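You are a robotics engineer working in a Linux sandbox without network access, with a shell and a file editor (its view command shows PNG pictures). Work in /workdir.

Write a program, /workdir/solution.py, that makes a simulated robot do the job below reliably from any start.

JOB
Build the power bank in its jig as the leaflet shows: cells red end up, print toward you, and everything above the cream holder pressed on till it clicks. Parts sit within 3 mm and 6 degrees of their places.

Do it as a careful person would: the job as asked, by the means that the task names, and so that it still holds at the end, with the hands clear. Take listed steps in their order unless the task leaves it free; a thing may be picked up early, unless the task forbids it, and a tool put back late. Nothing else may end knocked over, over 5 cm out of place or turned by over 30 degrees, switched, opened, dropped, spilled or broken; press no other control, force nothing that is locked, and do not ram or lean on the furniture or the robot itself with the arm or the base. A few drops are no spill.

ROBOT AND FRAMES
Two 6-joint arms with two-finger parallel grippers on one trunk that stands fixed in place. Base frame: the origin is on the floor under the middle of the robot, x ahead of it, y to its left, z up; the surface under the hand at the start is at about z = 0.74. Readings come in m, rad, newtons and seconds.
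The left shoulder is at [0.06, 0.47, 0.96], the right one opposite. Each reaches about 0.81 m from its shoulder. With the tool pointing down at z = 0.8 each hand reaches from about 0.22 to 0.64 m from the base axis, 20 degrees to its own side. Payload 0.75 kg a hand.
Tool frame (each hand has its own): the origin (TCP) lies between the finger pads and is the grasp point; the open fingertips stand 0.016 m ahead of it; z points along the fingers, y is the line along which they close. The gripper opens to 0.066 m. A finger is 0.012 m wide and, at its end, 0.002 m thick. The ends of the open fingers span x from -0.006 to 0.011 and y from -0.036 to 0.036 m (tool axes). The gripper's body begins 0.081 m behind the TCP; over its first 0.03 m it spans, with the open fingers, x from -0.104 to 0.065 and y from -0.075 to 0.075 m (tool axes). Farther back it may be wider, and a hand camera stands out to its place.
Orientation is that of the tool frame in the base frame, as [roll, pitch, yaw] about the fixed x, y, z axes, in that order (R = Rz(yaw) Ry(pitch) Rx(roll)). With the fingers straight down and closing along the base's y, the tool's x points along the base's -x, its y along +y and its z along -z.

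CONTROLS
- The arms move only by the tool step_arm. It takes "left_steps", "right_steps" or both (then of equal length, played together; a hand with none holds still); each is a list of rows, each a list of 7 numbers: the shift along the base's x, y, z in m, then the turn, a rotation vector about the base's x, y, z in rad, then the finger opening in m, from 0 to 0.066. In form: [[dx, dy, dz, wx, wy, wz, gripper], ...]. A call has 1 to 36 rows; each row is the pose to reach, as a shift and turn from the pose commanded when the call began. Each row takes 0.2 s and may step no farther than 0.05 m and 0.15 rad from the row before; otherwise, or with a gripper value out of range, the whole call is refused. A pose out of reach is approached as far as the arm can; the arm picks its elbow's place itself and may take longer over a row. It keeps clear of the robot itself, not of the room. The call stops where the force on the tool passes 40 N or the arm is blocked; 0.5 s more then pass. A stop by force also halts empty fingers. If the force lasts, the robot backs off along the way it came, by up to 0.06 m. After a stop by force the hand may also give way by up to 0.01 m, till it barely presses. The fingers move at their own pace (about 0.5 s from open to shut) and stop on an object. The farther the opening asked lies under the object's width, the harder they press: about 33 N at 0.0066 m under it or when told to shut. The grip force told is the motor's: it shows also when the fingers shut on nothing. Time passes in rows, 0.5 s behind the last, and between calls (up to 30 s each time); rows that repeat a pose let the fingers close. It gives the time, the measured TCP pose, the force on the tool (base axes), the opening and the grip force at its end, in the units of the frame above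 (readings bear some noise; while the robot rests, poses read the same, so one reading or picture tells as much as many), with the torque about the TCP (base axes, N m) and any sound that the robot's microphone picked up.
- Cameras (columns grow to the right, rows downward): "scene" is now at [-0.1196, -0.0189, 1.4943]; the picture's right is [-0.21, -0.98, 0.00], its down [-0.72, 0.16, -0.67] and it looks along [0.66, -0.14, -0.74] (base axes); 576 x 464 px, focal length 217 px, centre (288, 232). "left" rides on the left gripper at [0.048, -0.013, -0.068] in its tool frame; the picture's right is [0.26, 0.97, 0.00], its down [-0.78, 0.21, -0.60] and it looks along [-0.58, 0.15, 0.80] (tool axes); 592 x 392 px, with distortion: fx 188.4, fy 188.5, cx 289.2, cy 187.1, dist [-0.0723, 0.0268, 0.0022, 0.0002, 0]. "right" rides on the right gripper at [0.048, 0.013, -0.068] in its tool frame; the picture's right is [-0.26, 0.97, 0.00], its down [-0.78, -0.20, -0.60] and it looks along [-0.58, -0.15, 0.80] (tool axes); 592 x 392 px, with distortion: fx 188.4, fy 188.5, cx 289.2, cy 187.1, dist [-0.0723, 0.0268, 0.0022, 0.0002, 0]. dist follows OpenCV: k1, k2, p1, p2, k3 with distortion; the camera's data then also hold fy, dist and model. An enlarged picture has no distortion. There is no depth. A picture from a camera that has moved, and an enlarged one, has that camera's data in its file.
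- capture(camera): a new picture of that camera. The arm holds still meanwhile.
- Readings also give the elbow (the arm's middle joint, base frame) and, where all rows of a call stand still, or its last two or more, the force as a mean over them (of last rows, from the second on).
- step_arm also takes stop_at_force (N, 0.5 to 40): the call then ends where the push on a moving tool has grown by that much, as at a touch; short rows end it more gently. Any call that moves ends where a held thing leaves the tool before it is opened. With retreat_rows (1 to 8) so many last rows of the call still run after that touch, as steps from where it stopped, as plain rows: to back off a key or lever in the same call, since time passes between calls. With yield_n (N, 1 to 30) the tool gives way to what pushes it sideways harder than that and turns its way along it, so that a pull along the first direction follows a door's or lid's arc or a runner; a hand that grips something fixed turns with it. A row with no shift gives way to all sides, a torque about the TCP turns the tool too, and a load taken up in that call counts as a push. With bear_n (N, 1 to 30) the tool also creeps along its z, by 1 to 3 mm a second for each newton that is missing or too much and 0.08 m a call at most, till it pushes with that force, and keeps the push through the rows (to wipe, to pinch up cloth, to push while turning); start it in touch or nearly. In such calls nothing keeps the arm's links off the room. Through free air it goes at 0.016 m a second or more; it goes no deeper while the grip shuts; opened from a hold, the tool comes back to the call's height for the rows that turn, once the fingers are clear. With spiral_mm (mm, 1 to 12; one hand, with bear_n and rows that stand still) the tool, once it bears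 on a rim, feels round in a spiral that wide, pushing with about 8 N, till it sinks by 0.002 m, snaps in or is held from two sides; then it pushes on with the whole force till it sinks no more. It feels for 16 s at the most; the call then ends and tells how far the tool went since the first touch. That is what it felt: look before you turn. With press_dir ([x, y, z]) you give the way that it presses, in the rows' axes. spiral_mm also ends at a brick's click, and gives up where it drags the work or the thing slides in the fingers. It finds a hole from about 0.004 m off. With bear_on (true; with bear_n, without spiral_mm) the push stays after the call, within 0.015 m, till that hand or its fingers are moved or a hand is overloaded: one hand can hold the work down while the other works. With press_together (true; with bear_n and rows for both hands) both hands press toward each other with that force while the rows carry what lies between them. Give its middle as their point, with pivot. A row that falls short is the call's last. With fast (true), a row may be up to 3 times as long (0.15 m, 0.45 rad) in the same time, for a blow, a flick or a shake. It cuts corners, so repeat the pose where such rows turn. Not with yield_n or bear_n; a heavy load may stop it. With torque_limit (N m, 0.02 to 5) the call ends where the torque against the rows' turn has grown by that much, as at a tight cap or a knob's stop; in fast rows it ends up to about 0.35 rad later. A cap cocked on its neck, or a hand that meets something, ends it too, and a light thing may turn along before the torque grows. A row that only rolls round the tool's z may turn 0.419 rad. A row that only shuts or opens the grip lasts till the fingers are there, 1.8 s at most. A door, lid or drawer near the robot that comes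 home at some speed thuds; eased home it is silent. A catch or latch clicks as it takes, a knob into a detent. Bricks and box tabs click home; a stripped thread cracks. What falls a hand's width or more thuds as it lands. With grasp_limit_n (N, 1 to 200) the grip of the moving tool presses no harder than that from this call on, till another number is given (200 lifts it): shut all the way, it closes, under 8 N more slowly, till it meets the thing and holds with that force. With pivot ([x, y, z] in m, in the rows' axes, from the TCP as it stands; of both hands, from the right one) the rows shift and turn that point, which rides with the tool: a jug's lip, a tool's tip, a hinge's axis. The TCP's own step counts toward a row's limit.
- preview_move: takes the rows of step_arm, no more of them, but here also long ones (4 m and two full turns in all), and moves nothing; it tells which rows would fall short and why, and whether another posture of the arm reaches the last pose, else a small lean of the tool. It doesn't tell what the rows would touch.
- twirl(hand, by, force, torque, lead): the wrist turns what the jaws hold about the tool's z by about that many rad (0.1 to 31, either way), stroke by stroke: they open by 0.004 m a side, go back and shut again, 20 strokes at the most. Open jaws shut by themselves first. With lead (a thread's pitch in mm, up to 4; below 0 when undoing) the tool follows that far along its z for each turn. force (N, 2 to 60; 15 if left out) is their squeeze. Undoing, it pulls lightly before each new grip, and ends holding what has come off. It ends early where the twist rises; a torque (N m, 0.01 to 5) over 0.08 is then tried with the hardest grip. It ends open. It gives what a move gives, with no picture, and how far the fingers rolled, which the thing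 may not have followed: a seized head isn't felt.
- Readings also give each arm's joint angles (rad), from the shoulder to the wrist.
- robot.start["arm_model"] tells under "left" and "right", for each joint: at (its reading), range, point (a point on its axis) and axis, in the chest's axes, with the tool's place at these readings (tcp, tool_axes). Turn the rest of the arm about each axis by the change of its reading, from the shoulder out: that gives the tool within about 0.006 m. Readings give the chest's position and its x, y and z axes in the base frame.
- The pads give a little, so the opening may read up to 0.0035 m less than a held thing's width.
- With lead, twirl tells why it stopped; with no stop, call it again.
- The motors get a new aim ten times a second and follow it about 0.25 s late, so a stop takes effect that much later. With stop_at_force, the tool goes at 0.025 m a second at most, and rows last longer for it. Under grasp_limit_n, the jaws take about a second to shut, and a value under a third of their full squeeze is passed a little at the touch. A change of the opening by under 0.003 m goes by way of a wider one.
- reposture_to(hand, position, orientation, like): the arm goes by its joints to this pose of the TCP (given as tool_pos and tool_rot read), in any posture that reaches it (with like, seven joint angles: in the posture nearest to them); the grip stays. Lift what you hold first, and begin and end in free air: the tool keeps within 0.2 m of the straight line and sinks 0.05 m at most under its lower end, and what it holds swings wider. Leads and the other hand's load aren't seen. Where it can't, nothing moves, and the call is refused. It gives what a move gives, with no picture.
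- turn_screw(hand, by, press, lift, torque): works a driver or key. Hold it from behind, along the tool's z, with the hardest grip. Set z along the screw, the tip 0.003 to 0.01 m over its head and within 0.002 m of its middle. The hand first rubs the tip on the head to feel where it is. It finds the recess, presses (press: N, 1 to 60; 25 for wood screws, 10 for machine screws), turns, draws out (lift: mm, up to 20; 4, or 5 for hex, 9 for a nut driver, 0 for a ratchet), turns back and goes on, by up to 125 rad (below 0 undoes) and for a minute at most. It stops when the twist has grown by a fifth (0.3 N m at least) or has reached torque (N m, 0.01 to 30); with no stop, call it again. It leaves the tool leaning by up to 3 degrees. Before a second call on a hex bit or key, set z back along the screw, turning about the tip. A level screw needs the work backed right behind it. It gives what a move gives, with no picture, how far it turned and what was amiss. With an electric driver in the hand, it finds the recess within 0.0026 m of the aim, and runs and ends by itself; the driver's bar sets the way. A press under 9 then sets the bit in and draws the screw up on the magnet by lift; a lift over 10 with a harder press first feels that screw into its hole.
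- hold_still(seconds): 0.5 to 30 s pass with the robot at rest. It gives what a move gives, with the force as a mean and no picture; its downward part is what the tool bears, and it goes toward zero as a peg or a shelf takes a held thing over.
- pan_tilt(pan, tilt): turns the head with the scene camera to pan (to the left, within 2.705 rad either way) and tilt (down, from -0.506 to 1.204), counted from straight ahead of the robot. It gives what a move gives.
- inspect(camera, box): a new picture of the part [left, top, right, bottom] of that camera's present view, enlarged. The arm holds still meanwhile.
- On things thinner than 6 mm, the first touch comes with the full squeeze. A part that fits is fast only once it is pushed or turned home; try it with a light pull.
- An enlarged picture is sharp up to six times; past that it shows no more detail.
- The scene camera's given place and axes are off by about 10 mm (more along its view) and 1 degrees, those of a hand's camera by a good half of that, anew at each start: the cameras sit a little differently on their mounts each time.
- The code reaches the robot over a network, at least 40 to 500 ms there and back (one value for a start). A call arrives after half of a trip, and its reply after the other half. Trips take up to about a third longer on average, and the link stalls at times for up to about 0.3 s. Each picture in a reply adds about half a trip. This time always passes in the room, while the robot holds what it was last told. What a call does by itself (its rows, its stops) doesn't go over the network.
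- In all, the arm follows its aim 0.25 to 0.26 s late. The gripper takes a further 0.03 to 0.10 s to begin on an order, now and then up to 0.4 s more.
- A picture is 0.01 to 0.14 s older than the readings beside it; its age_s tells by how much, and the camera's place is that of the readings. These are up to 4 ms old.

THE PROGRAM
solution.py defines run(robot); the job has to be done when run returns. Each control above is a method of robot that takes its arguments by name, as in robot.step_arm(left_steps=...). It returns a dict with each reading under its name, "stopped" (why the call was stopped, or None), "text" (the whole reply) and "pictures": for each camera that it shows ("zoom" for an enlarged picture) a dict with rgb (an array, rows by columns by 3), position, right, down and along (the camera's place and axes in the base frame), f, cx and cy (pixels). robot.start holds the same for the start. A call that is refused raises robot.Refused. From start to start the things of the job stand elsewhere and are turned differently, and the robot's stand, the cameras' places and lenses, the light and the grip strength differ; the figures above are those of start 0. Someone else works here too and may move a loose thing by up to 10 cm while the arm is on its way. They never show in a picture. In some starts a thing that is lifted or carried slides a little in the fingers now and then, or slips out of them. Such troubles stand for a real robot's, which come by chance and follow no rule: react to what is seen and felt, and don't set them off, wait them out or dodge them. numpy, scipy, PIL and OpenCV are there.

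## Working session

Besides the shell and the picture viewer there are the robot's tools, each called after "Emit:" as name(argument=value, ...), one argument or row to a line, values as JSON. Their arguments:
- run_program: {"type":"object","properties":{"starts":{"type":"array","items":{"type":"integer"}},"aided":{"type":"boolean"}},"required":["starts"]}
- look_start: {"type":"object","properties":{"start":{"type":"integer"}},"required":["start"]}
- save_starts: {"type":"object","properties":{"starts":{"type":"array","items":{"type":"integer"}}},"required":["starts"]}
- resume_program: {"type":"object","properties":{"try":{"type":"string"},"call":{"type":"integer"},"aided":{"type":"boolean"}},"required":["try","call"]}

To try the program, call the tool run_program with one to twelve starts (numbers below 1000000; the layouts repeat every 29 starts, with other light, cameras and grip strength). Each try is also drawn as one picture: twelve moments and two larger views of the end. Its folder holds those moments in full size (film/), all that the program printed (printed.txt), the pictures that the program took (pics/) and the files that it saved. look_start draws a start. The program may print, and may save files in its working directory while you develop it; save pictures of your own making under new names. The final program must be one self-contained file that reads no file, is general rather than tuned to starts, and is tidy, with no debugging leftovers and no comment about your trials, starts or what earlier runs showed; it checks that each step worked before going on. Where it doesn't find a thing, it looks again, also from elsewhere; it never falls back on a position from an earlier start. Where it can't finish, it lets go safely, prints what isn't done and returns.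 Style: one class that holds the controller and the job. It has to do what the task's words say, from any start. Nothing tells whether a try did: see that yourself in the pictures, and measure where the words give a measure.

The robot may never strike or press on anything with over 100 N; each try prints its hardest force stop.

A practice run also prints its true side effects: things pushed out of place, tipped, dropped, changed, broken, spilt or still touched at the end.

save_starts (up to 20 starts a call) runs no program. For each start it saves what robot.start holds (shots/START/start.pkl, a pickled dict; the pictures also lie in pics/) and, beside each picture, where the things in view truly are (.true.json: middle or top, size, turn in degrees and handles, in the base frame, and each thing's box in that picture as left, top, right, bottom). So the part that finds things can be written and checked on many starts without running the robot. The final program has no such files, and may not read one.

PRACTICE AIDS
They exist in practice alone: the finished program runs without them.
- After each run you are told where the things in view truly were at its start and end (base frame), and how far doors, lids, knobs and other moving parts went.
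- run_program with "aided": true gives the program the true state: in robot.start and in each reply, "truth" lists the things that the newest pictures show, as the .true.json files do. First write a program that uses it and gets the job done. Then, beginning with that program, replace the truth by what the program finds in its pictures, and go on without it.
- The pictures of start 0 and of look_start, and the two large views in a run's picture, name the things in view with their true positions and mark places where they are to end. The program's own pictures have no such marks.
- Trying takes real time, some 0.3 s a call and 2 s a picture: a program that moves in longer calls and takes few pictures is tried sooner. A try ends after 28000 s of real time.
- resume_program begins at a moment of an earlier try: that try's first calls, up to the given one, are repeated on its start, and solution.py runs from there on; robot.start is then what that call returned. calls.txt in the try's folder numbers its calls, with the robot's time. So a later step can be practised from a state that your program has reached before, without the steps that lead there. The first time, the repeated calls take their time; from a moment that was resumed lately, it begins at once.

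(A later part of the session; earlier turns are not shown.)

```bash
cd /workdir; cat src/e_parts.py; for s in 47 39 37 35 196 256 62 63; do echo "#### $s"; grep -n "^==\|Snag\|SOUND" runs/046_start$s/log.txt | sed -n '/== lid/,$p' | cut -c1-90; done
```

```text
# ---------------------------------------------------------------- the station and the parts
# The station's frame has its origin on the mat under the middle of the jig, x to the robot's right,
# y away from it and z up. A part's frame lies the same way when it is seated, with z = 0 at its foot.

TABLE = -8 * MM
AREA = np.array([(-0.6, -0.45), (0.6, 0.18)])
CELL_SPOTS = [(x, y) for y in (22, -22) for x in (-39, -13, 13, 39)]
PORTS = (-37, -17, 3)

BASE = shape(
    box(116, 68, (3.6, 22), "black", 0.1), *[bore(x, y, 22, 19.05) for x, y in CELL_SPOTS],
    *[rod(x, 0, (22, 56), 7.6, "black", 0, (1,)) + rod(x, 0, (56, 68), 4.5, "black", 0, ()) for x in (-52.5, 52.5)])
STATION = shape(
    box(800, (-215, 105), (-8, -0.1), "mat", 1),
    *[box(x, 84, (0, 3.3), "silver", 0.1) for x in both_sides(63.6, 72)],
    *[box(x, y, (0, 3.3), "silver", 0.1) for x in both_sides(30, 63.6) for y in both_sides(38.9, 46)],
    *[box(around(-282, 196), around(y, 32), (0, 16), "grey", 0.3) for y in (-110, -175)],
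    *[box(around(-190, 84), around(y, 20), (0, 14), "grey", 0.3) + bore(-216, y, 14, 5.7) + bore(-164, y, 14, 5.7) for y in (20, -40)],
    box(around(-70, 80), around(-160, 26), (0, 10), "grey", 0.3), window(-70, -160, 10, 25.2, 5.7),
    box(around(45, 32), around(-160, 26), (0, 10), "grey", 0.3), window(45, -160, 10, 14, 5.2),
    *[box(around(x, 26), around(-170, 20), (0, 12), "grey", 0.3) + window(x, -170, 12, 13.3, 5.6) for x in (115, 160, 205)],
    *[box(around(x, 7), around(-15, 70), (0, 7), "black", 0.3) for x in (-361, -309)],
    box(116, 68, (3.6, 22), "black", 0.1), *[bore(x, y, 22, 19.05) for x, y in CELL_SPOTS])
MAT, FIXTURES = shape(STATION.solids[:1]), shape(STATION.solids[1:])
# The table, the leaflet and the walls; in the robot's frame, the platform that bears the arms and the room that the robot keeps round it.
ROOM = shape(*[box(*spans, None)[-1:] for spans in ((1800, (-700, 400), (-200, -8)), ((-262, 245), (121, 220), (-8, 330)),
                                                    ((-900, -700), (-700, 400), (-8, 900)), (1800, (290, 400), (-8, 900)))])
WALLS = shape(ROOM.solids[1:])
HEADROOM = shape(box(1400, (-450, 180), (-200, 92), None)[-1:])
PLATFORM = shape(box((-300, 170), 1300, (775, 840), None)[-1:])
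BODY = shape(box((-300, 188), 1300, (700, 850), None)[-1:], *[box((-30, 150), around(y, 180), (700, 1000), None)[-1:] for y in (-470, 470)])

SHAPES = dict(
    cell=shape(rod(0, 0, (0, 65), 18.5, "teal", 2.5), patch(20, 20, (55.5, 61.5), "red"), disc(65.15, 13.9, "red"), disc(65.15, 6.6, "silver"), patch(14, 14, 1, None, True)),
    holder=shape(box(114, 66, (0, 7), "cream"), box(39.8, 13.9, (7, 16.8), "cream"), window(0, 0, 16.8, 25, 5.2),
                 *[bore(x, y, 7, 19.9) for x, y in CELL_SPOTS], *[bore(x, 0, 7, 5.7) for x in (-52.5, 52.5)],
                 *[bore(x, y, 7, 4.5) for x in (-26, 26) for y in (-22, 22)]),
    rail=shape(box(100, 12, (12.5, 21), "red", 0.8), *[rod(x, 0, (0.4, 12.5), 3.8, "silver", 1, (-1,)) for x in (-26, 26)],
               *[window(x, 0, 12.2, 9, 9, -1, "silver") + bore(x, 0, 21, 4) for x in (-39, -13, 13, 39)]),
    board=shape(box(96, 27, (7.1, 8.6), "green"), box(24, 4.5, (0, 7.1), "black"),
                *[box(around(x, 14.4), 7, (8.6, 23), "silver") + window(x, 0, 23, 12.7, 4.9) for x in PORTS],
                box(around(24, 18), 7.7, (8.6, 15.7), "black"), box(around(41.8, 6.5), 6.5, (8.6, 13.1), "silver"),
                rod(41.8, 0, (13.1, 24.7), 3.2, "black", 1, (1,))),
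    display=shape(box(20, 18, (6.5, 15.5), "white", 0.7), box(12, 3.5, (0, 6.5), "gold", 0.4), window(0, 0, 15.5, 17.8, 15.85, 1, "glass"),
                  window(0, -6.4, 15.5, 15.8, 1.4, 1, "azure")),
    shell=shape(*[box(124, y, (0, 88), "slate") for y in both_sides(35, 38)], *[box(x, 76, (0, 88), "slate") for x in both_sides(59, 62)]),
    lid=shape(box(124, 76, (5, 8), "black", 0.2), box(117, 69, (0, 5), "black"), box(55, around(19.2, 11), (5, 21.5), "black", 3),
              *[window(x, 0, 8, 15.7, 8.5) for x in PORTS], window(23.9, 0, 8, 18.8, 16.5), bore(41.6, 0, 8, 11.8)),
    button=shape(rod(0, 0, (0, 14), 10, "orange", 0.9)),
    plug=shape(box(16, 9, (12, 20), "white", 0.8), box(12, 4.6, (0.5, 12), "white", 0.2)))


ROUND = pose(turn(np.outer(np.arange(0, 360, 15) * DEG, Z)))
HALF_TURN = ROUND[12]
# Points on a cell's red band and red top, and their normals.
RED_END = (np.vstack([carry(ROUND, np.array(point) * MM) for point in ((9.25, 0, 54), (9.25, 0, 58.5), (9.25, 0, 63), (5.1, 0, 65))]),
           np.vstack([carry(ROUND, normal) for normal in (X, X, X, Z)]))
STRIPE = np.array([(x, -6.4, 15.5) for x in np.linspace(-7, 7, 15)]) * MM
PRINT = np.array([(x, -38, z) for z in range(44, 62, 2) for x in np.linspace(-30, 30, 100)]) * MM
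UPRIGHT, ON_FRONT, ON_BACK, ON_TOP = pose(turn(np.outer(np.array([0, 90, -90, 180]) * DEG, X)))
ON_LEFT, ON_RIGHT = pose(turn(np.outer(np.array([-90, 90]) * DEG, Y)))
# The ways in which a loose part may lie, as turns in degrees from upright.
TILTS = {name: [a * X for a in about_x] + [a * Y for a in about_y] for name, about_x, about_y in (
    ("cell", (0, 90, 180), ()), ("holder", (0,), ()), ("rail", (0, 90, 180), ()), ("board", (0, 30, -30, 130, -130, 180), ()),
    ("display", (0, 50, -50, 90, -90, 180), (50, -50, 90, -90)), ("shell", (0,), ()), ("lid", (0,), ()), ("button", (0, 90), ()), ("plug", (0, 85, 180), (85,)))}
SPARES = np.array([2.2, 4, 7]) * MM
# How a part may lean toward the robot as it enters its seat.
LEANS = np.array([0, 4, 8, 12]) * DEG
# Where a grasp does not fit as it is, it may be taken higher, or turned about the vertical, or leaning: rise, twist, lean and cost.
EASINGS = [(rise * MM, twist * DEG, lean * DEG, 2 * rise + (abs(twist) + abs(lean)) / 6 + 6 * bool(twist or lean) + (twist / 15) ** 2)
           for twist, lean in [(0, 0)] + [(side * twist, side * lean) for twist, lean in ((0, 10), (15, 0), (0, 20), (30, 0), (0, 30), (45, 0)) for side in (1, -1)]
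           for rise in (0, 1.5, 3)]
# The stroke that finds a way in: how far under the rim, how far short and how much of the slope.
STROKE = ((-2.5, 1, 1), (0, 1, 1), (2, 1, 1), (3.5, 0.8, 1), (5, 0.6, 1), (6, 0.3, 0.9), (7, 0, 0.6), (8, 0, 0.3))
# How far a thing may have slid, or have gone astray: shift and turn.
SLID, ASTRAY = (2.5 * MM, 0.07), (7 * MM, 0.25)
AWKWARD = 24
TRIES, MOST_SNAGS = 10, 40
LEVERAGE, BOLDNESS = 0.25, (1, 1.15, 1.5)
RUN_IN, LIFT, HOVER, PROUD = 40 * MM, 40 * MM, 12 * MM, 2 * MM


def gap_cost(gaps):
    return np.where(gaps > -1.2 * MM, 10 * np.exp(-np.maximum(gaps / (1.2 * MM), -1)), np.inf)


def cheapest(costs, most=25):
    order = np.argsort(costs)[:most]
    return order[np.isfinite(costs[order])]


def pinch(at, axis, width, bite=2, cost=0.0, skews=(0,), angles=range(0, 360, 15), shallow=False):
    """Grasps, from all sides, that close along an axis on a point; the tips pass it by bite.

    In a shallow grasp it is the tips' lowest corner that comes to the point."""
    rows = []
    for angle in angles:
        z = turn(axis * angle * DEG) @ (X if axis is Z else -Z)
        for y in (axis, -axis):
            for skew in skews:
                rot = np.column_stack([np.cross(y, z), y, z]) @ turn(X * skew * DEG)
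                tip = TIP_EDGES[int(rot[2, 0] < 0)] if shallow else PAD
                rows.append((pose(rot, np.array(at) * MM + rot @ (bite * MM * Z - tip)), width * MM, cost + 0.1 * abs(skew)))
    return rows


def unlike(turns, tilts, step):
    """The tilts, each turned about the vertical in steps of degrees, but for those that look like an earlier one."""
    kept = []
    for m in (pose(turn(np.outer(np.arange(0, 360, step) * DEG, Z)))[:, None] @ tilts).reshape(-1, 4, 4):
        if not kept or apart(Record(turns=turns), m, np.array(kept)).min() > 4 * DEG:
            kept.append(m)
    return np.array(kept)


def part(name, seats, entries, release, turns, rests, presses, *pinches, slopes=(0, 0), short=1.8, clicks=True, force=12, firm=0.0, slant=0, twin=None):
    """What there is to know of a kind of part.

    It has to find its way in at the entries, in mm over the seat; it lands short of them by some mm, its foot sloping by
    so many degrees along x and y. It may be let go between the two heights of release, and is then pressed home at the
    presses, with the force at most and the share firm of it at least, by fingers that slant by so many degrees. It looks
    alike after its turns, has the outline of its twin and lies safely on its rests."""
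    body = SHAPES[name]
    grasps, widths, costs = map(np.array, zip(*[row for rows in pinches for row in rows]))
    own = placed((body, EYE))
    free, dense = hand_gaps(grasps, widths, own) > -1.2 * MM, surface(body, 3000).points
    for width in set(widths):
        free[widths == width] &= distances(carry(inverse(grasps[widths == width]), dense), placed((fingers_shape(width), EYE)), MM).min(1) > -0.7 * MM
    end_on = (np.linalg.norm(carry(grasps, MOUNT[:3, 3] * [1, 0, 1])[:, :2], axis=1) < 0.018) & (body.size[2] > 3 * body.size[0])
    grasps, widths, costs = grasps[free], widths[free], (costs + 2 * end_on)[free]
    room = [np.min([hand_gaps(grasps @ pose(at=-back * Z), np.minimum(widths + 2 * spare, WIDEST), own) for back in (0, 0.008, 0.02)], 0) for spare in SPARES]
    attitudes = unlike(turns, pose(turn(np.array(TILTS[name]) * DEG)), 7.5 if body.size.max() > 0.03 else 15)
    return Record(name=name, shape=body, colour=body.solids[0].colour, middle=body.middle, size=body.size, skin=surface(body, 500),
                  points=np.vstack([s.corners for s in body.solids] + [body.edges[::4, :3], surface(body, 150).points]),
                  turns=turns, twin=twin, attitudes=attitudes, rests=unlike(turns, np.array(rests), 15),
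                  grasps=grasps, widths=widths, costs=costs, room=np.array(room), passes={},
                  seats=pose(at=np.array(seats) * MM), entries=np.array(entries) * MM, release=np.array(release) * MM,
                  slopes=np.array(slopes) * DEG, short=short * MM, presses=np.array(presses) * MM, clicks=clicks, force=force, firm=firm,
                  slant=slant * DEG, deepest=min(release[1] + 1.5, entries[-1] - 0.6) * MM)


HALF, SLANTS = range(0, 181, 15), (-75, -60, -45, 45, 60, 75)
CELL = part("cell", [(x, y, 4) for x, y in CELL_SPOTS], [18], (0, 8), ROUND, [UPRIGHT], [(0, 0, 65)],
            *[pinch((0, 0, z), X, 18.5, bite, angles=HALF) for z, bite in ((57, 3), (36, 4), (14, 4))],
            slopes=(3, 4), clicks=False, firm=0.35, twin=shifted(ON_TOP, 65 * MM * Z))
HOLDER = part("holder", [(0, 0, 56)], [13], (9.5, 10), ROUND[::12], [UPRIGHT], [(16, 0, 16.8), (-16, 0, 16.8)],
              pinch((0, 0, 13.5), X, 39.8, 1), *[pinch((x, 0, 13.5), Y, 13.9, 1, cost=0.02 * x) for x in (0, 13)],
              short=0.4, clicks=False, firm=0.35)
RAIL = part("rail", [(0, y, 56.8) for y in (-22, 22)], [5.8], (0, 3), ROUND[::12], [ON_FRONT, ON_TOP], [(-26, 0, 21), (26, 0, 21)],
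            pinch((44, 0, 18), Y, 12, cost=1, skews=(0, -5, 5)), *[pinch((x, 0, 17.5), Y, 12, cost=0.015 * x) for x in (0, 26)],
            *[pinch((x, 0, 16.7), Z, 8.8, cost=0.015 * x) for x in (0, 13, 41)], pinch((26, 0, 5), X, 3.8, 2, 7, angles=range(105, 256, 15)),
            short=1.2)
BOARD = part("board", [(0, 0, 65.7)], [7], (0, 3), ROUND[:1], [UPRIGHT], [(3, 0, 23)],
             pinch((-17, 0, 19), X, 54.4, 1), *[pinch((x, 0, 17.5), Y, 7, cost=0.015 * abs(x)) for x in PORTS],
             *[pinch((x, 0, 7.85), Y, 27, 4, cost=1) for x in (-30, 30)], *[pinch((x, y, 7.85), Z, 1.5, 1, cost=1.5) for x in (-30, 30) for y in (-9, 9)],
             slopes=(1.5, 5), twin=HALF_TURN)
DISPLAY = part("display", [(24, 0, 75.4)], [6], (0, 3), ROUND[:1], [ON_FRONT, ON_BACK, ON_TOP, ON_LEFT, ON_RIGHT], [(0, 0, 15.5)],
               pinch((0, 0, 12), X, 20, 0), pinch((0, 0, 10.5), X, 20, 0, 0.5, angles=SLANTS, shallow=True), pinch((0, 0, 12), Y, 18, 0),
               pinch((0, 0, 2.5), Y, 3.5, cost=1), *[pinch((0, y, 10.7), Z, 9.5, 0, cost=1) for y in (-6, 6)],
               *[pinch((0, 0, 12), unit((10, y, 0)), 26.3, 3, 7, angles=SLANTS) for y in (-9, 9)],
               slopes=(3, 5), twin=HALF_TURN)
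SHELL = part("shell", [(0, 0, 3.6)], [60, 18.4], (0, 8), ROUND[:1], [UPRIGHT], [(0, -36.5, 88), (0, 36.5, 88)],
             *[pinch((x, y, 79), X, 3, cost=0.03 * abs(y)) for x in (-60.5, 60.5) for y in (-18, 0, 18)],
             *[pinch((x, y, 79), Y, 3, cost=0.03 * abs(x)) for x in (-30, 0, 30) for y in (-36.5, 36.5)],
             twin=HALF_TURN)
LID = part("lid", [(0, 0, 86.6)], [5], (0, 3), ROUND[:1], [UPRIGHT], [(-4, -9, 8), (0, 19.2, 21.5)],
           pinch((0, 19.2, 16), X, 55, 1), *[pinch((x, 19.2, 16), Y, 11, cost=0.02 * abs(x)) for x in (-18, 0, 18)],
           *[pinch((x, -15, 4), Z, 8, 1, cost=2) for x in (-52, 52)], slopes=(1.5, 2), force=18, firm=1)
BUTTON = part("button", [(41.8, 0, 85.3)], [9.2], (0, 5), ROUND, [UPRIGHT, ON_TOP, ON_FRONT], [(0, 0, 14)],
              pinch((0, 0, 10), X, 10, angles=HALF), pinch((0, 0, 5), X, 10, angles=HALF), pinch((0, 0, 7), Z, 14, 1, cost=1, angles=(0,)),
              slopes=(3, 4), slant=55, twin=shifted(ON_TOP, 14 * MM * Z))
PLUG = part("plug", [(PORTS[i], 0, 83.6) for i in (2, 0, 1)], [5], (0, 2), ROUND[::12], [ON_FRONT, ON_TOP], [(0, 0, 20)],
            pinch((0, 0, 16.5), X, 16, 1), pinch((0, 0, 16.5), X, 16, 0.5, 2, angles=SLANTS, shallow=True), pinch((0, 0, 16), Y, 9, 1, 4),
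            pinch((0, 0, 4), Y, 4.7, 1, cost=1), pinch((0, 0, 10), Z, 19.7, 1, cost=1))
PARTS = (CELL, HOLDER, RAIL, BOARD, DISPLAY, SHELL, LID, BUTTON, PLUG)


def bearable(part, point):
    """How hard a seated part may be pressed at a point; what rides on the board must not lever it off its header."""
    return min(part.force, LEVERAGE / max(abs(point[0]), MM)) if part in (DISPLAY, BUTTON, PLUG) else part.force
#### 47
502:== lid [ 0.  0. 87.] call 785 real 1605 owed 0 try 0
534:  SOUND 835 heard snap
540:== button [42.  0. 85.] call 839 real 1694 owed 0 try 0
565:  SOUND 878 heard snap
571:== plug [ 3.  0. 84.] call 881 real 1783 owed 0 try 0
592:  SOUND 918 heard snap
598:== plug [-37.   0.  84.] call 922 real 1902 owed 0 try 0
616:  SOUND 964 heard snap
622:== plug [-17.   0.  84.] call 968 real 2028 owed 0 try 0
648:  SOUND 1015 heard pop
655:Snag: the plug is not in its seat.
656:== plug [-17.   0.  84.] call 1025 real 2169 owed 2 try 1
659:  SOUND 1036 heard snap
668:Snag: the fingers missed the plug.
669:== plug [-17.   0.  84.] call 1064 real 2227 owed 1 try 2
677:Snag: the fingers missed the plug.
678:== plug [-17.   0.  84.] call 1084 real 2255 owed 1 try 3
687:Snag: the plug slipped out of the fingers.
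688:== plug [-17.   0.  84.] call 1106 real 2291 owed 1 try 4
696:  SOUND 1124 heard pop, pop
697:  SOUND 1125 heard pop
715:Snag: the way leads out of reach.
717:== plug [-17.   0.  84.] call 1160 real 2393 owed 4 try 5
732:  SOUND 1193 heard snap
764:Snag: the plug is not in its seat.
765:== plug [ 3.  0. 84.] call 1252 real 2528 owed 2 try 6
804:Snag: the plug is not where it was.
805:== plug [ 3.  0. 84.] call 1336 real 2644 owed 2 try 7
808:  SOUND 1343 heard snap
833:Snag: the fingers missed the plug.
834:== plug [ 3.  0. 84.] call 1391 real 2745 owed 1 try 8
882:  SOUND 1472 heard snap
887:== plug [-17.   0.  84.] call 1475 real 2901 owed 0 try 0
969:  SOUND 1612 heard pop
976:Snag: something came loose under the plug.
977:  SOUND 1629 heard snap
979:== plug [-17.   0.  84.] call 1639 real 3307 owed 1 try 1
1059:Snag: the plug does not enter its seat.
1061:== plug [-17.   0.  84.] call 1783 real 3636 owed 1 try 2
1112:  SOUND 1871 heard pop
1113:Snag: something came loose under the plug.
1115:== plug [-17.   0.  84.] call 1883 real 3816 owed 2 try 3
1130:  SOUND 1912 heard snap
1146:  SOUND 1949 heard pop
1159:Snag: something came loose under the plug.
1161:== plug [-17.   0.  84.] call 1975 real 3940 owed 2 try 4
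1204:Snag: the plug is not in its seat.
1205:== plug [ 3.  0. 84.] call 2053 real 4021 owed 1 try 5
1211:  SOUND 2068 heard snap
1213:  SOUND 2072 heard pop
1215:Snag: the fingers missed the plug.
1216:== plug [ 3.  0. 84.] call 2080 real 4048 owed 1 try 6
1222:  SOUND 2093 heard snap
1225:  SOUND 2100 heard pop, pop, pop
1226:Snag: the fingers missed the plug.
1227:== plug [ 3.  0. 84.] call 2105 real 4084 owed 3 try 7
1252:  SOUND 2159 heard snap
1262:Snag: the plug is not in its seat.
1263:== plug [ 3.  0. 84.] call 2174 real 4148 owed 1 try 8
1271:  SOUND 2192 heard pop
1279:  SOUND 2211 heard snap
1281:  SOUND 2212 heard pop
1288:Snag: something came loose under the plug.
#### 39
528:== lid [ 0.  0. 87.] call 863 real 1705 owed 0 try 0
562:  SOUND 933 heard snap
573:== button [42.  0. 85.] call 943 real 1815 owed 0 try 0
614:Snag: the button is not in its seat.
615:== button [42.  0. 85.] call 1002 real 1941 owed 1 try 1
620:Snag: there is no way to take the button.
621:== button [42.  0. 85.] call 1012 real 1988 owed 1 try 2
652:Snag: the button does not go home.
653:== button [42.  0. 85.] call 1074 real 2121 owed 1 try 3
662:Snag: the fingers missed the button.
663:== button [42.  0. 85.] call 1100 real 2195 owed 1 try 4
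698:== plug [ 3.  0. 84.] call 1164 real 2289 owed 1 try 0
753:== plug [-37.   0.  84.] call 1256 real 2422 owed 2 try 0
761:  SOUND 1271 heard snap
832:== plug [-17.   0.  84.] call 1408 real 2644 owed 2 try 0
838:  SOUND 1423 heard snap
901:  SOUND 1532 heard pop
908:  SOUND 1537 heard snap
#### 37
510:== lid [ 0.  0. 87.] call 784 real 1761 owed 0 try 0
548:  SOUND 845 heard snap
554:== button [42.  0. 85.] call 849 real 1857 owed 0 try 0
585:  SOUND 897 heard snap
591:== plug [ 3.  0. 84.] call 900 real 2006 owed 0 try 0
610:  SOUND 942 heard snap
616:== plug [-37.   0.  84.] call 946 real 2127 owed 0 try 0
634:  SOUND 980 heard snap
640:== plug [-17.   0.  84.] call 984 real 2232 owed 0 try 0
665:  SOUND 1023 heard pop
671:  SOUND 1026 heard pop
678:Snag: the plug is not in its seat.
679:== plug [-17.   0.  84.] call 1036 real 2329 owed 3 try 1
682:  SOUND 1046 heard snap
734:  SOUND 1145 heard pop, snap
742:  SOUND 1164 heard snap
745:  SOUND 1167 heard snap
#### 35
555:== lid [ 0.  0. 87.] call 922 real 2061 owed 0 try 0
564:Snag: the lid slipped out of the fingers.
565:== lid [ 0.  0. 87.] call 945 real 2110 owed 1 try 1
600:  SOUND 1011 heard snap
611:== button [42.  0. 85.] call 1023 real 2271 owed 0 try 0
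645:  SOUND 1076 heard snap, pop
651:== plug [ 3.  0. 84.] call 1079 real 2362 owed 1 try 0
692:  SOUND 1160 heard snap
705:== plug [-37.   0.  84.] call 1169 real 2500 owed 1 try 0
711:  SOUND 1181 heard snap
745:  SOUND 1243 heard snap
750:== plug [-17.   0.  84.] call 1246 real 2655 owed 0 try 0
785:  SOUND 1299 heard pop
796:  SOUND 1319 heard snap
#### 196
562:== lid [ 0.  0. 87.] call 858 real 2380 owed 0 try 0
590:  SOUND 909 heard snap
595:== button [42.  0. 85.] call 912 real 2488 owed 0 try 0
633:  SOUND 976 heard snap
638:== plug [ 3.  0. 84.] call 978 real 2652 owed 0 try 0
658:  SOUND 1012 heard snap
664:== plug [-37.   0.  84.] call 1016 real 2728 owed 0 try 0
681:  SOUND 1046 heard snap
687:== plug [-17.   0.  84.] call 1050 real 2795 owed 0 try 0
708:  SOUND 1090 heard snap
#### 256
530:== lid [ 0.  0. 87.] call 850 real 2025 owed 0 try 0
557:  SOUND 898 heard snap
563:== button [42.  0. 85.] call 902 real 2156 owed 0 try 0
607:  SOUND 964 heard snap
613:== plug [ 3.  0. 84.] call 967 real 2293 owed 0 try 0
633:  SOUND 1003 heard snap
639:== plug [-37.   0.  84.] call 1007 real 2373 owed 0 try 0
672:  SOUND 1083 heard snap
678:== plug [-17.   0.  84.] call 1087 real 2533 owed 0 try 0
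701:  SOUND 1136 heard snap
704:  SOUND 1138 heard pop
#### 62
505:== lid [ 0.  0. 87.] call 808 real 1634 owed 0 try 0
535:  SOUND 863 heard snap
540:== button [42.  0. 85.] call 866 real 1718 owed 0 try 0
583:  SOUND 940 heard snap
589:== plug [ 3.  0. 84.] call 943 real 1914 owed 0 try 0
610:  SOUND 978 heard snap
616:== plug [-37.   0.  84.] call 982 real 2016 owed 0 try 0
661:  SOUND 1069 heard snap
667:== plug [-17.   0.  84.] call 1073 real 2186 owed 0 try 0
717:  SOUND 1164 heard snap
#### 63
497:== lid [ 0.  0. 87.] call 801 real 1796 owed 0 try 0
535:  SOUND 872 heard snap
541:== button [42.  0. 85.] call 876 real 1960 owed 0 try 0
565:  SOUND 920 heard snap, pop
571:== plug [ 3.  0. 84.] call 923 real 2080 owed 1 try 0
612:  SOUND 999 heard snap
618:  SOUND 1004 heard snap
624:== plug [-37.   0.  84.] call 1008 real 2260 owed 0 try 0
645:  SOUND 1041 heard snap
647:  SOUND 1042 heard pop
656:== plug [-17.   0.  84.] call 1047 real 2339 owed 1 try 0
660:  SOUND 1059 heard snap
694:  SOUND 1143 heard snap
697:  SOUND 1145 heard pop, pop
```

```bash
cd /workdir; sed -n '/NOTCH/,$p' src/d_arm.py | tail -75; cat src/g_plan.py
```

```text
    wrist = tool[..., :3, 3] - LINKS[5, 2] * tool[..., :3, 2]
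    upper, fore, kink = np.linalg.norm(LINKS[1]), LINKS[2, 2], np.arctan2(LINKS[1, 0], LINKS[1, 2])
    cosine = (np.square(wrist).sum(-1) - upper ** 2 - fore ** 2) / (2 * upper * fore)
    bend = np.arccos(np.clip(cosine, -1, 1))
    swing = np.arctan2(wrist[..., 1], wrist[..., 0])
    lean = np.arctan2(np.hypot(wrist[..., 0], wrist[..., 1]), wrist[..., 2]) - np.arctan2(fore * np.sin(bend), upper + fore * np.cos(bend))
    rest = turn(np.multiply.outer(-lean - bend, Y)) @ turn(np.multiply.outer(-swing, Z)) @ tool[..., :3, :3]
    both = [np.stack([swing, lean - kink, bend + kink, np.arctan2(s * rest[..., 1, 2], s * rest[..., 0, 2]),
                      s * np.arccos(np.clip(rest[..., 2, 2], -1, 1)), np.arctan2(s * rest[..., 2, 1], -s * rest[..., 2, 0])], -1) for s in (1, -1)]
    return np.where((cosine < 1)[..., None, None], np.stack(both, -2), np.nan)


def leeway(joints):
    """How far a posture is from the joints' limits and from a straight elbow or wrist; 0.3 is well enough."""
    limits = np.minimum(joints - LOWEST, HIGHEST - joints).min(-1)
    return np.nan_to_num(np.minimum(np.minimum(4 * limits, joints[..., 2] - LOWEST[2]), 2 * np.abs(joints[..., 4]) - 0.1), nan=-1)


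def joints_for(tool, counted, shift, angle):
    """The joint angles that agree best with a read tool pose and with the coarser joint readings."""
    weight = np.linalg.inv(spread(shift, angle))
    rows = jacobian(counted)
    return counted + np.linalg.solve(rows.T @ weight @ rows + np.eye(6) / 0.0007 ** 2, rows.T @ weight @ offset(chain(counted)[0], tool))


def section_solid(sections, side=1, gap=0.0):
    return solid([(x, side * (y + gap), z) for z, xs, ys in sections for x in xs for y in ys], None, 0.5)


def fingers_shape(width):
    """The fingers at an opening, with the edges that the hand's own camera sees."""
    gap, pieces = width / MM / 2, []
    for side in (-1, 1):
        pieces += [section_solid(sections, side, gap) for sections in FINGER]
        back, front, outer = (np.array(ends) * [1, side, 1] + side * gap * Y for ends in (
            [(-2.8, -0.1, 16), (-19.1, 4.45, -30)], [(7.15, 0, 16), (15.75, 4.95, -30)], [(7, 1.95, 16), (16.15, 22.2, -30)]))
        inside, top = unit([0, -side, -0.1]), unit([1, 0, 0.3])
        pieces += [line(*back, inside, unit([-1, 0, 0.25])), line(*front, inside, top),
                   line(*outer, top, unit([0, side, 0.35])), line(back[0], front[0], inside, Z)]
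    return shape(pieces)


def skin(sections, first, last):
    """Points on a solid's front and sides, from first to last mm apart, each with the margin it needs."""
    near, far = (np.array([z, *xs, *ys], float) for z, xs, ys in sections)
    rows, along = [], 0.0
    while along < 1.001:
        z, x0, x1, y0, y1 = near + along * (far - near)
        step = first + along * (last - first)
        xs, ys = np.linspace(x0, x1, count(x1 - x0 + step, step)), np.linspace(y0, y1, count(y1 - y0 + step, step))
        rows += [(x, y, z, min(0.3 * (step - 2.5) + 0.035 * max(-z - 10, 0), 8.3)) for x in xs for y in ys if along == 0 or x in (x0, x1) or y in (y0, y1)]
        along += step / (near[0] - far[0])
    return np.array(rows) * MM


def fingertip_poses(points, way, tilt, roll):
    """Tool poses that lean by tilt toward a bearing, with the shut fingers' lowest edge at the points; and that edge."""
    rot = turn(np.outer(way, Z)) @ turn(np.outer(np.pi - tilt, Y)) @ turn(np.outer(roll, Z))
    tips = TIP_EDGES[(rot[:, 2] @ TIP_EDGES.T).argmin(1)]
    return pose(rot, points - (rot @ tips[..., None])[..., 0]), tips


PALM_SHAPE = shape([section_solid(sections) for sections in PALM])
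WRIST_SHAPE = shape(box(130, 130, (-280, -140), None)[-1:])
FOREARM_SHAPE = shape(box(80, 80, (-40, 330), None)[-1:])
FINGER_SKIN = np.vstack([skin(FINGER[0], 2.5, 10), skin(FINGER[1], 16, 20)])
PALM_SKIN = np.vstack([skin(sections, step, step) for sections, step in zip(PALM, (20, 20, 14, 30))])
SKIN = np.vstack([FINGER_SKIN, FINGER_SKIN * [1, -1, 1, 1], PALM_SKIN])
SWAY = np.repeat([0.5, -0.5, 0], [len(FINGER_SKIN), len(FINGER_SKIN), len(PALM_SKIN)])


def hand_gaps(tools, widths, solids):
    """How far hands at these poses and openings stay from the solids."""
    local = SKIN[:, :3] + np.multiply.outer(np.multiply.outer(widths, SWAY), Y)
    return (distances(carry(tools, local), solids) - solids.berth * SKIN[:, 3]).min(-1)
    # ------------------------------------------------------------ planning grasps
    # A part gets from grasp to grasp by being set down on the table or by being handed over.
    # Costs stand for risk; they are infinite for what can't be done.

    def reach_costs(self, arm, *tools):
        """The cost of passing through these tool poses, for both wrist postures."""
        joints = self.postures(arm, np.array(tools))
        room = np.where(np.abs(np.diff(joints, axis=0)).max((0, -1)) < 0.9, self.freedom(arm, joints).min(0), 0)
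        return np.where(room > 0.1, (0.3 / np.maximum(room, 0.1)) ** 2, np.inf)

    def pick_costs(self, arm, tools, widths, room, solids, others=None):
        """The cost of coming to these tool poses and of lifting from them, and the opening to come with.

        The fingers keep clear of the solids as they come, and of the others, if there are any, as they close."""
        back = tools @ pose(at=-RUN_IN * Z)
        costs = self.reach_costs(arm, back, tools, shifted(tools, LIFT * Z)).min(-1)
        ok = np.flatnonzero(np.isfinite(costs) & (carry(tools, PALM_SHAPE.corners.reshape(-1, 3))[..., 2].min(1) > TABLE))
        run_in = np.minimum(*[hand_gaps(tools[ok] @ pose(at=-by * Z), widths[ok] + 2 * SPARES[1], solids) for by in (0.015, RUN_IN)])
        ok, run_in = ok[run_in > -MM], run_in[run_in > -MM]
        run_in = np.minimum(run_in, hand_gaps(tools[ok], widths[ok], others or solids))
        openings = np.minimum(widths[ok] + 2 * SPARES[:, None], WIDEST)
        risks = np.array([gap_cost(np.minimum(hand_gaps(tools[ok], opening, solids), run_in)) + gap_cost(own[ok]) for opening, own in zip(openings, room)])
        total, best = np.full(len(tools), np.inf), widths.copy()
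        total[ok], best[ok] = costs[ok] + risks.min(0), openings[risks.argmin(0), np.arange(len(ok))]
        return total, best

    def pick_table(self, arm, part, poses, solids):
        """pick_costs for the part at each of these poses, each of its like turns and each grasp."""
        tools = (poses[:, None] @ part.turns)[:, :, None] @ part.grasps
        repeats = len(poses) * len(part.turns)
        costs, openings = self.pick_costs(arm, tools.reshape(-1, 4, 4), np.tile(part.widths, repeats), np.tile(part.room, repeats), solids)
        return costs.reshape(tools.shape[:3]), openings.reshape(tools.shape[:3])

    @staticmethod
    def slope(arm, part):
        """The turn that makes the far corner of the part's foot its lowest."""
        return np.cross(Z, np.r_[part.slopes * np.sign(-arm.base[:2, 3]), 0])

    def seat_costs(self, arm, part, seat, grasps, widths, solids):
        """The poses in which the part may enter its seat (turned alike, leaning), and their cost with each grasp."""
        goals = (seat @ pose(turn(np.outer(LEANS, X)))[:, None] @ part.turns).reshape(-1, 4, 4)
        tools = (goals[:, None] @ grasps).reshape(-1, 4, 4)
        sloping = (nudged(goals, np.r_[(part.entries[0] + HOVER / 2) * Z, self.slope(arm, part)])[:, None] @ grasps).reshape(-1, 4, 4)
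        costs = 3 * self.reach_costs(arm, shifted(tools, part.release.mean() * Z), sloping, shifted(sloping, -HOVER * Z)).min(-1)
        ok = np.flatnonzero(np.isfinite(costs))
        openings, high = np.tile(widths, len(goals))[ok] + 2 * SPARES[0], shifted(tools[ok], part.release[1] * Z)
        costs[ok] += gap_cost(np.minimum(*[hand_gaps(high @ pose(at=-by * Z), openings, solids) for by in (0, 0.012)]))
        costs[ok] += 0.15 * gap_cost(np.maximum(hand_gaps(tools[ok], openings, solids), 0)) + 1.5 * (1 - tools[ok, 2, 0])
        return goals, costs.reshape(len(goals), -1) + np.repeat(40 * LEANS, len(part.turns))[:, None]

    @staticmethod
    def pass_costs(part, grasps, widths, taken):
        """The cost of handing the part from these grasps to the part's grasp number taken, for each like turn."""
        tools = (inverse(part.turns @ part.grasps[taken])[:, None] @ grasps).reshape(-1, 4, 4)
        ok = np.flatnonzero(tools[:, 2, 2] < 0.35)
        taker = placed((fingers_shape(part.widths[taken] + 2 * SPARES[1]), EYE), (fingers_shape(part.widths[taken]), EYE), (PALM_SHAPE, EYE), (WRIST_SHAPE, EYE))
        costs = np.full(len(tools), np.inf)
        costs[ok] = 3 + 2 * gap_cost(np.minimum(*[hand_gaps(tools[ok], np.tile(widths, len(part.turns))[ok] + by, taker) for by in (0, 2 * SPARES[0])]) - MM)
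        costs[ok] += 1 + tools[ok, 2, 2]
        return costs.reshape(len(part.turns), -1)

    def free_spot(self, part, arm=None):
        """A place on the table as far as may be from all things: between the arms, or out of the way before one of them."""
        spots = np.array([(x, y, 0) for x in np.arange(-0.12, 0.121, 0.02) for y in np.arange(-0.33, -0.245, 0.02)])
        spots[:, 0] += 0.3 * self.midline + 0.7 * arm.base[0, 3] if arm else self.midline
        things = np.array([carry(m, body.middle) for body, m in self.lying()] + [Z + Y])
        sizes = np.array([body.size.max() / 2 for body, _ in self.lying()] + [0])
        clear = (np.linalg.norm(spots[:, None, :2] - things[:, :2], axis=2) - sizes).min(1) - part.size.max() / 2
        reach = np.max([np.linalg.norm(spots[:, :2] - each.base[:2, 3], axis=1) for each in ([arm] if arm else self.arms)], 0)
        return spots[np.argmax(np.minimum(clear, 0.04) + 0.3 * np.minimum(clear, 0.14) - 0.5 * np.abs(reach - np.clip(reach, 0.32, 0.53)) - 0.1 * np.abs(spots[:, 1] + 0.3))]

    @staticmethod
    def resting_places(part, spot, attitudes=None):
        """The part's poses on the table at a spot, in its safe attitudes unless others are given."""
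        places = part.rests if attitudes is None else attitudes
        at = spot - carry(places, part.middle)
        at[:, 2] = TABLE - carry(places, part.points)[..., 2].min(1)
        return shifted(places, at)

    def rest_costs(self, arm, places, solids):
        """The poses from which the held thing may be let go onto these places, and their costs."""
        goals = (places[:, None] @ arm.held.part.turns).reshape(-1, 4, 4)
        tips = FINGER_SKIN[:, :3] + arm.grip_width / 2 * Y
        drops = np.maximum(TABLE - carry(goals @ arm.grasp, np.vstack([tips, tips * [1, -1, 1]]))[..., 2].min(1), 0)
        goals, n = shifted(goals, np.outer(drops, Z)), len(goals)
        costs = self.pick_costs(arm, shifted(goals @ arm.grasp, MM * Z), np.full(n, arm.grip_width), np.tile(SPARES[:, None], n), solids)[0]
        return goals, costs + 2 * drops / MM

    def chart(self, thing, seat):
        """For each hand and grasp, what it still costs to get the thing to the seat."""
        part, solids = thing.part, self.obstacles(thing)
        places = self.resting_places(part, self.free_spot(part))
        rest = np.array([self.pick_table(arm, part, places, solids)[0].min(1) for arm in self.arms])
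        values = np.array([self.seat_costs(arm, part, seat, part.grasps, part.widths, solids)[1].min(0) for arm in self.arms]) + part.costs
        for _ in range(3):
            from_rest = 3 + (rest + values[:, None]).min((0, 2))
            better = (rest + from_rest[:, None]).min(1)
            for giver in (0, 1):
                for taken in cheapest(values[1 - giver]):
                    if taken not in part.passes:
                        part.passes[taken] = self.pass_costs(part, part.grasps, part.widths, taken).min(0)
                    better[giver] = np.minimum(better[giver], part.passes[taken] + values[1 - giver, taken])
            values = np.minimum(values, better + part.costs)
        return Record(seat=seat, solids=solids, values=values, places=places, from_rest=3 + (rest + values[:, None]).min((0, 2)),
                      anew=lambda: self.chart(thing, seat))

    def chart_aside(self, thing):
        """For each hand and grasp, what it costs to set the thing down out of the way."""
        part, solids = thing.part, self.obstacles(thing)
        values = [self.pick_table(arm, part, self.resting_places(part, self.free_spot(part, arm)), solids)[0].min((0, 1)) for arm in self.arms]
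        return Record(seat=part.seats[0], values=values + part.costs, anew=lambda: self.chart_aside(thing))

    def eased_costs(self, arm, thing, grasps, rise, twist, lean):
        """pick_costs for a hand that is raised, and turned so that its fingers turn the thing as they close; with its poses."""
        part, tools, solids = thing.part, shifted(thing.pose @ grasps, rise * Z), self.obstacles(thing)
        widths, room = np.tile(part.widths, len(part.turns)), np.tile(part.room, len(part.turns))
        pivots, swings = pose(at=carry(tools, PAD)), pose(turn(twist * Z + lean * np.cross(tools[:, :3, 1], Z)))
        swings = pivots @ swings @ inverse(pivots)
        if twist or lean:
            widths = widths * np.cos(lean) / np.cos(twist) + 0.012 * (np.tan(abs(twist)) + np.sin(abs(lean)))
            costs, openings = self.pick_costs(arm, swings @ tools, widths, np.tile(SPARES[:, None], len(tools)), self.obstacles(), solids)
            costs += 12 * (widths > 0.5 * part.size.max()) * bool(twist)
            for i in np.flatnonzero(np.isfinite(costs)):
                costs[i] += gap_cost(distances(carry(swings[i] @ thing.pose, part.points) + 4 * MM * Z, solids).min())
        else:
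            costs, openings = self.pick_costs(arm, tools, widths, room, solids)
        costs[(np.abs(tools[:, 2, 1]) > 0.3) & bool(rise or twist or lean)] = np.inf
        return costs, openings, inverse(thing.pose) @ tools, inverse(thing.pose) @ swings @ tools

    def best_pick(self, thing, values):
        """The cheapest way to take up a thing that lies somewhere, given what each hand and grasp still cost after it."""
        part, best = thing.part, Record(cost=np.inf)
        grasps = (part.turns[:, None] @ part.grasps).reshape(-1, 4, 4)
        for rise, twist, lean, cost in EASINGS:
            for arm, value in zip(self.arms, values):
                if best.cost > value.min() + cost + 1 and not (twist and part.turns is ROUND):
                    costs, openings, held, aims = self.eased_costs(arm, thing, grasps, rise, twist, lean)
                    costs += cost + np.tile(value, len(part.turns)) + self.random.uniform(0, self.mishaps, costs.shape)
                    for failed in (inverse(thing.pose) @ tool for tool in self.fumbles):
                        parallel = np.abs((aims * failed)[:, :3, :3].sum(1)).min(1) > np.cos(25 * DEG)
                        costs += 15 * parallel * (np.linalg.norm(aims[:, :3, 3] - failed[:3, 3], axis=1) < 0.01)
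                    i = costs.argmin()
                    if costs[i] < best.cost:
                        best = Record(cost=costs[i], arm=arm, grasp=held[i], aim=aims[i], width=part.widths[i % len(part.widths)], opening=openings[i])
        return best

    @staticmethod
    def shoves(thing):
        """The ways in which a lying thing can be shoved, straight or round by one end: its poses along each, and the track of the point that is pushed."""
        part, shares = thing.part, np.linspace(0, 1, 6)
        middle, length = carry(thing.pose, part.middle), thing.pose[:3, part.size.argmax()] * [1, 1, 0] * part.size.max()
        ways = [(pose(at=np.outer(shares, far * way)), middle) for way in ROUND[::2, :3, 0] for far in (0.025, 0.05, 0.08)]
        for end in (length, -length) * int(np.linalg.norm(length) > 0.05):
            for pivot, angles in ((pose(at=middle - 0.23 * end), (-55, -40, -25, 25, 40, 55)), (pose(at=middle + 0.12 * end), (-70, 70))):
                ways += [(pivot @ pose(turn(np.outer(shares, angle * DEG * Z))) @ inverse(pivot), middle + 0.42 * end) for angle in angles]
        return np.array([moves @ thing.pose for moves, _ in ways]), np.array([carry(moves, point) for moves, point in ways])

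    def overhang(self, part, poses):
        """How far a part at these poses reaches under the robot's platform and the room round it."""
        return BODY.corners[..., 0].max() - carry(inverse(self.room) @ poses, part.points)[..., 0].min(-1)

    def shove_costs(self, thing, paths, values):
        """The cost of what is in the way of these paths of a thing, and of taking it at their ends or else shoving it on."""
        part, ends = thing.part, paths[:, -1]
        points = carry(paths[:, 1:], part.points) + 1.5 * MM * Z
        hindrances = placed((STATION if points[..., 2].min() < TABLE / 4 else FIXTURES, EYE), (WALLS, EYE), (BASE, EYE), *self.lying(thing))
        gaps = distances(points, hindrances).min(-1)
        outward = np.array([(carry(ends, part.middle) - arm.base[:3, 3]) * [1, 1, 0] for arm in self.arms])
        reach, across = np.linalg.norm(outward, axis=2), np.abs(np.cross(unit(outward), ends[:, :3, part.size.argmax()])[..., 2])
        later = values.min() + 30 + (np.abs(reach - np.clip(reach, 0.3, 0.55)) * (100 + 100 * across)).min(0) - 0.2 * gaps[:, -1] / MM
        costs = 8 * np.maximum(-gaps.min(1), 0) / MM + 10 * np.exp(-gaps[:, -1] / (8 * MM)) + 0.6 * np.maximum(self.overhang(part, ends) / MM + 50, 0)
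        free = cheapest(costs + later, 30000 // (len(part.turns) * len(part.grasps)))
        for arm, value in zip(self.arms, values):
            later[free] = np.minimum(later[free], (self.pick_table(arm, part, ends[free], self.obstacles(thing))[0].min(1) + value).min(1))
        return costs + later

    def best_stroke(self, arm, thing, track):
        """The tool poses with which the shut fingertips push a thing along a track, or drag it where they can't get behind it."""
        way, points, best = unit(track[1] - track[0]), carry(thing.pose, thing.part.points), Record(cost=np.inf)
        others, solids, behind = self.obstacles(thing), self.obstacles(), track[0] - np.outer(np.arange(0, 0.1, MM), way)
        low, high = points[:, 2].min(), points[:, 2].max()
        inside = distances(behind + np.linspace(low - track[0, 2], high - track[0, 2], 8)[:, None, None] * Z, placed((thing.part.shape, thing.pose))).min(0) < MM
        back, tilt, bearing, roll = np.mgrid[-6:19:6, 15:66:5, -45:46:15, 0:360:90].reshape(4, -1)
        starts = (behind[np.flatnonzero(inside).max(initial=0)] - np.outer(back * MM, way)) * [1, 1, 0] + (low + 4 * MM) * Z
        tools = fingertip_poses(starts, np.arctan2(*(starts - arm.base[:3, 3]).T[1::-1]) + bearing * DEG, tilt * DEG, roll * DEG)[0]
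        ends = shifted(tools, track[-1] - track[0] + np.outer(np.maximum(back, 0) * MM, way))
        costs = self.reach_costs(arm, shifted(tools, (high - low + 0.01) * Z), tools, ends).min(-1) + 0.03 * tilt + 4 * (back < 0)
        rises = np.arange(0, high - low + 2 * MM, 2 * MM)
        for i in cheapest(costs, 300):
            if costs[i] < best.cost:
                free = np.minimum.accumulate(hand_gaps(shifted(tools[i], np.outer(rises[::-1], Z)), 0, solids) > 0)
                rise = rises[-free.sum()]
                path = shifted(tools[i], np.vstack([np.zeros(3), track - track[0] + max(back[i], 0) * MM * way]) + rise * Z)
                cost = costs[i] + 0.5 * gap_cost(hand_gaps(path, 0, others).min()) + 14 * rise / rises[-1]
                if free.any() and cost < best.cost:
                    best = Record(cost=cost, arm=arm, path=path, sink=min(rise, 9 * MM))
        return best

    def best_shove(self, thing, values):
        """The best stroke by which a thing gets to where it is easier to take."""
        paths, tracks = self.shoves(thing)
        costs, best = 4 + self.shove_costs(thing, paths, values) + self.mishaps * self.random.uniform(2, 5, len(paths)), Record(cost=np.inf)
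        for i in cheapest(costs):
            for arm in self.arms:
                if costs[i] < best.cost:
                    stroke = self.best_stroke(arm, thing, tracks[i])
                    stroke.cost, stroke.end = stroke.cost + costs[i], paths[i, -1]
                    best = min(best, stroke, key=lambda each: each.cost)
        return best

    def best_start(self, thing, chart):
        """The best first move with a lying thing: to pick it up; where that is hard or has failed, to shove it or to pass nearer to other things."""
        options, usual = [self.best_pick(thing, chart.values)], chart.values.min() + (99 if self.on_stack(thing) else AWKWARD)
        options[0].cost += 10 * len(self.fumbles)
        if options[0].cost > usual and not self.lies_in(thing, chart.seat):
            options.append(self.best_shove(thing, chart.values))
        if min(option.cost for option in options) > usual + 20:
            self.berth = 0.4
            options.append(self.best_pick(thing, chart.values))
            options[-1].cost += 40 + 10 * len(self.fumbles)
            self.berth = 1.0
        return min(options, key=lambda option: option.cost)

    def best_move(self, arm, chart):
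        """What best to do next with the thing that the arm holds: seat it, set it down or hand it over."""
        part, grasp, width = arm.held.part, arm.grasp[None], np.array([arm.grip_width])
        goals, costs = self.seat_costs(arm, part, chart.seat, grasp, width, chart.solids)
        options = [Record(cost=costs.min(), action="seat", goal=goals[costs.argmin()])]
        goals, costs = self.rest_costs(arm, chart.places, chart.solids)
        costs += chart.from_rest.repeat(len(part.turns))
        options.append(Record(cost=costs.min(), action="rest", goal=goals[costs.argmin()]))
        values = chart.values[int(arm is self.arms[0])]
        for taken in cheapest(values, 60):
            costs = self.pass_costs(part, grasp, width, taken)[:, 0] + values[taken] + self.random.uniform(0, self.mishaps)
            taking = part.turns[costs.argmin()] @ part.grasps[taken]
            options.append(Record(cost=costs.min(), action="pass", grasp=taking, aim=taking, width=part.widths[taken],
                                  opening=min(part.widths[taken] + 2 * SPARES[1], WIDEST)))
        for option in sorted(options, key=lambda option: option.cost)[:12]:
            if option.action == "pass":
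                option.goal = self.meeting(arm, option.grasp)
            if np.isfinite(option.cost) and option.goal is not None:
                return option
        raise Snag("there is no way on with the %s" % part.name)

    def meeting(self, giver, grasp):
        """A pose of the held thing, low over the table, at which both hands can hold it; None if there is none."""
        part, taker, solids = giver.held.part, self.other(giver), self.obstacles()
        poses = pose(Rotation.random(6000, rng=self.random).as_matrix())
        spots = self.free_spot(part) + self.random.uniform([-0.02, -0.01, 0.05], [0.02, 0.04, 0.24], (len(poses), 3))
        poses, costs = shifted(poses, spots - carry(poses, part.middle)), 12 * spots[:, 2]
        for arm, g in ((giver, giver.grasp), (taker, grasp)):
            tools = poses @ g
            joints = np.nan_to_num(self.postures(arm, tools))
            costs += (self.reach_costs(arm, tools, tools @ pose(at=-RUN_IN * Z)) + 0.08 * np.abs(joints - arm.joints).sum(-1)).min(-1)
            costs += 2 * np.maximum(tools[:, 2, 2], 0) + np.maximum(tools[:, 0, 2] * arm.signs[0], -0.3)
            costs[carry(tools, PALM_SHAPE.corners.reshape(-1, 3))[..., 2].min(1) < TABLE + 0.015] = np.inf
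        best = poses[cheapest(costs, 250)]
        if len(best):
            gaps = np.min([hand_gaps(best @ g @ pose(at=-by * Z), WIDEST, solids) for g in (giver.grasp, grasp) for by in (0, RUN_IN)]
                          + [distances(carry(best, part.points), solids).min(1)], 0)
            return next(iter(best[gaps > 0.015]), None)
        return None
```

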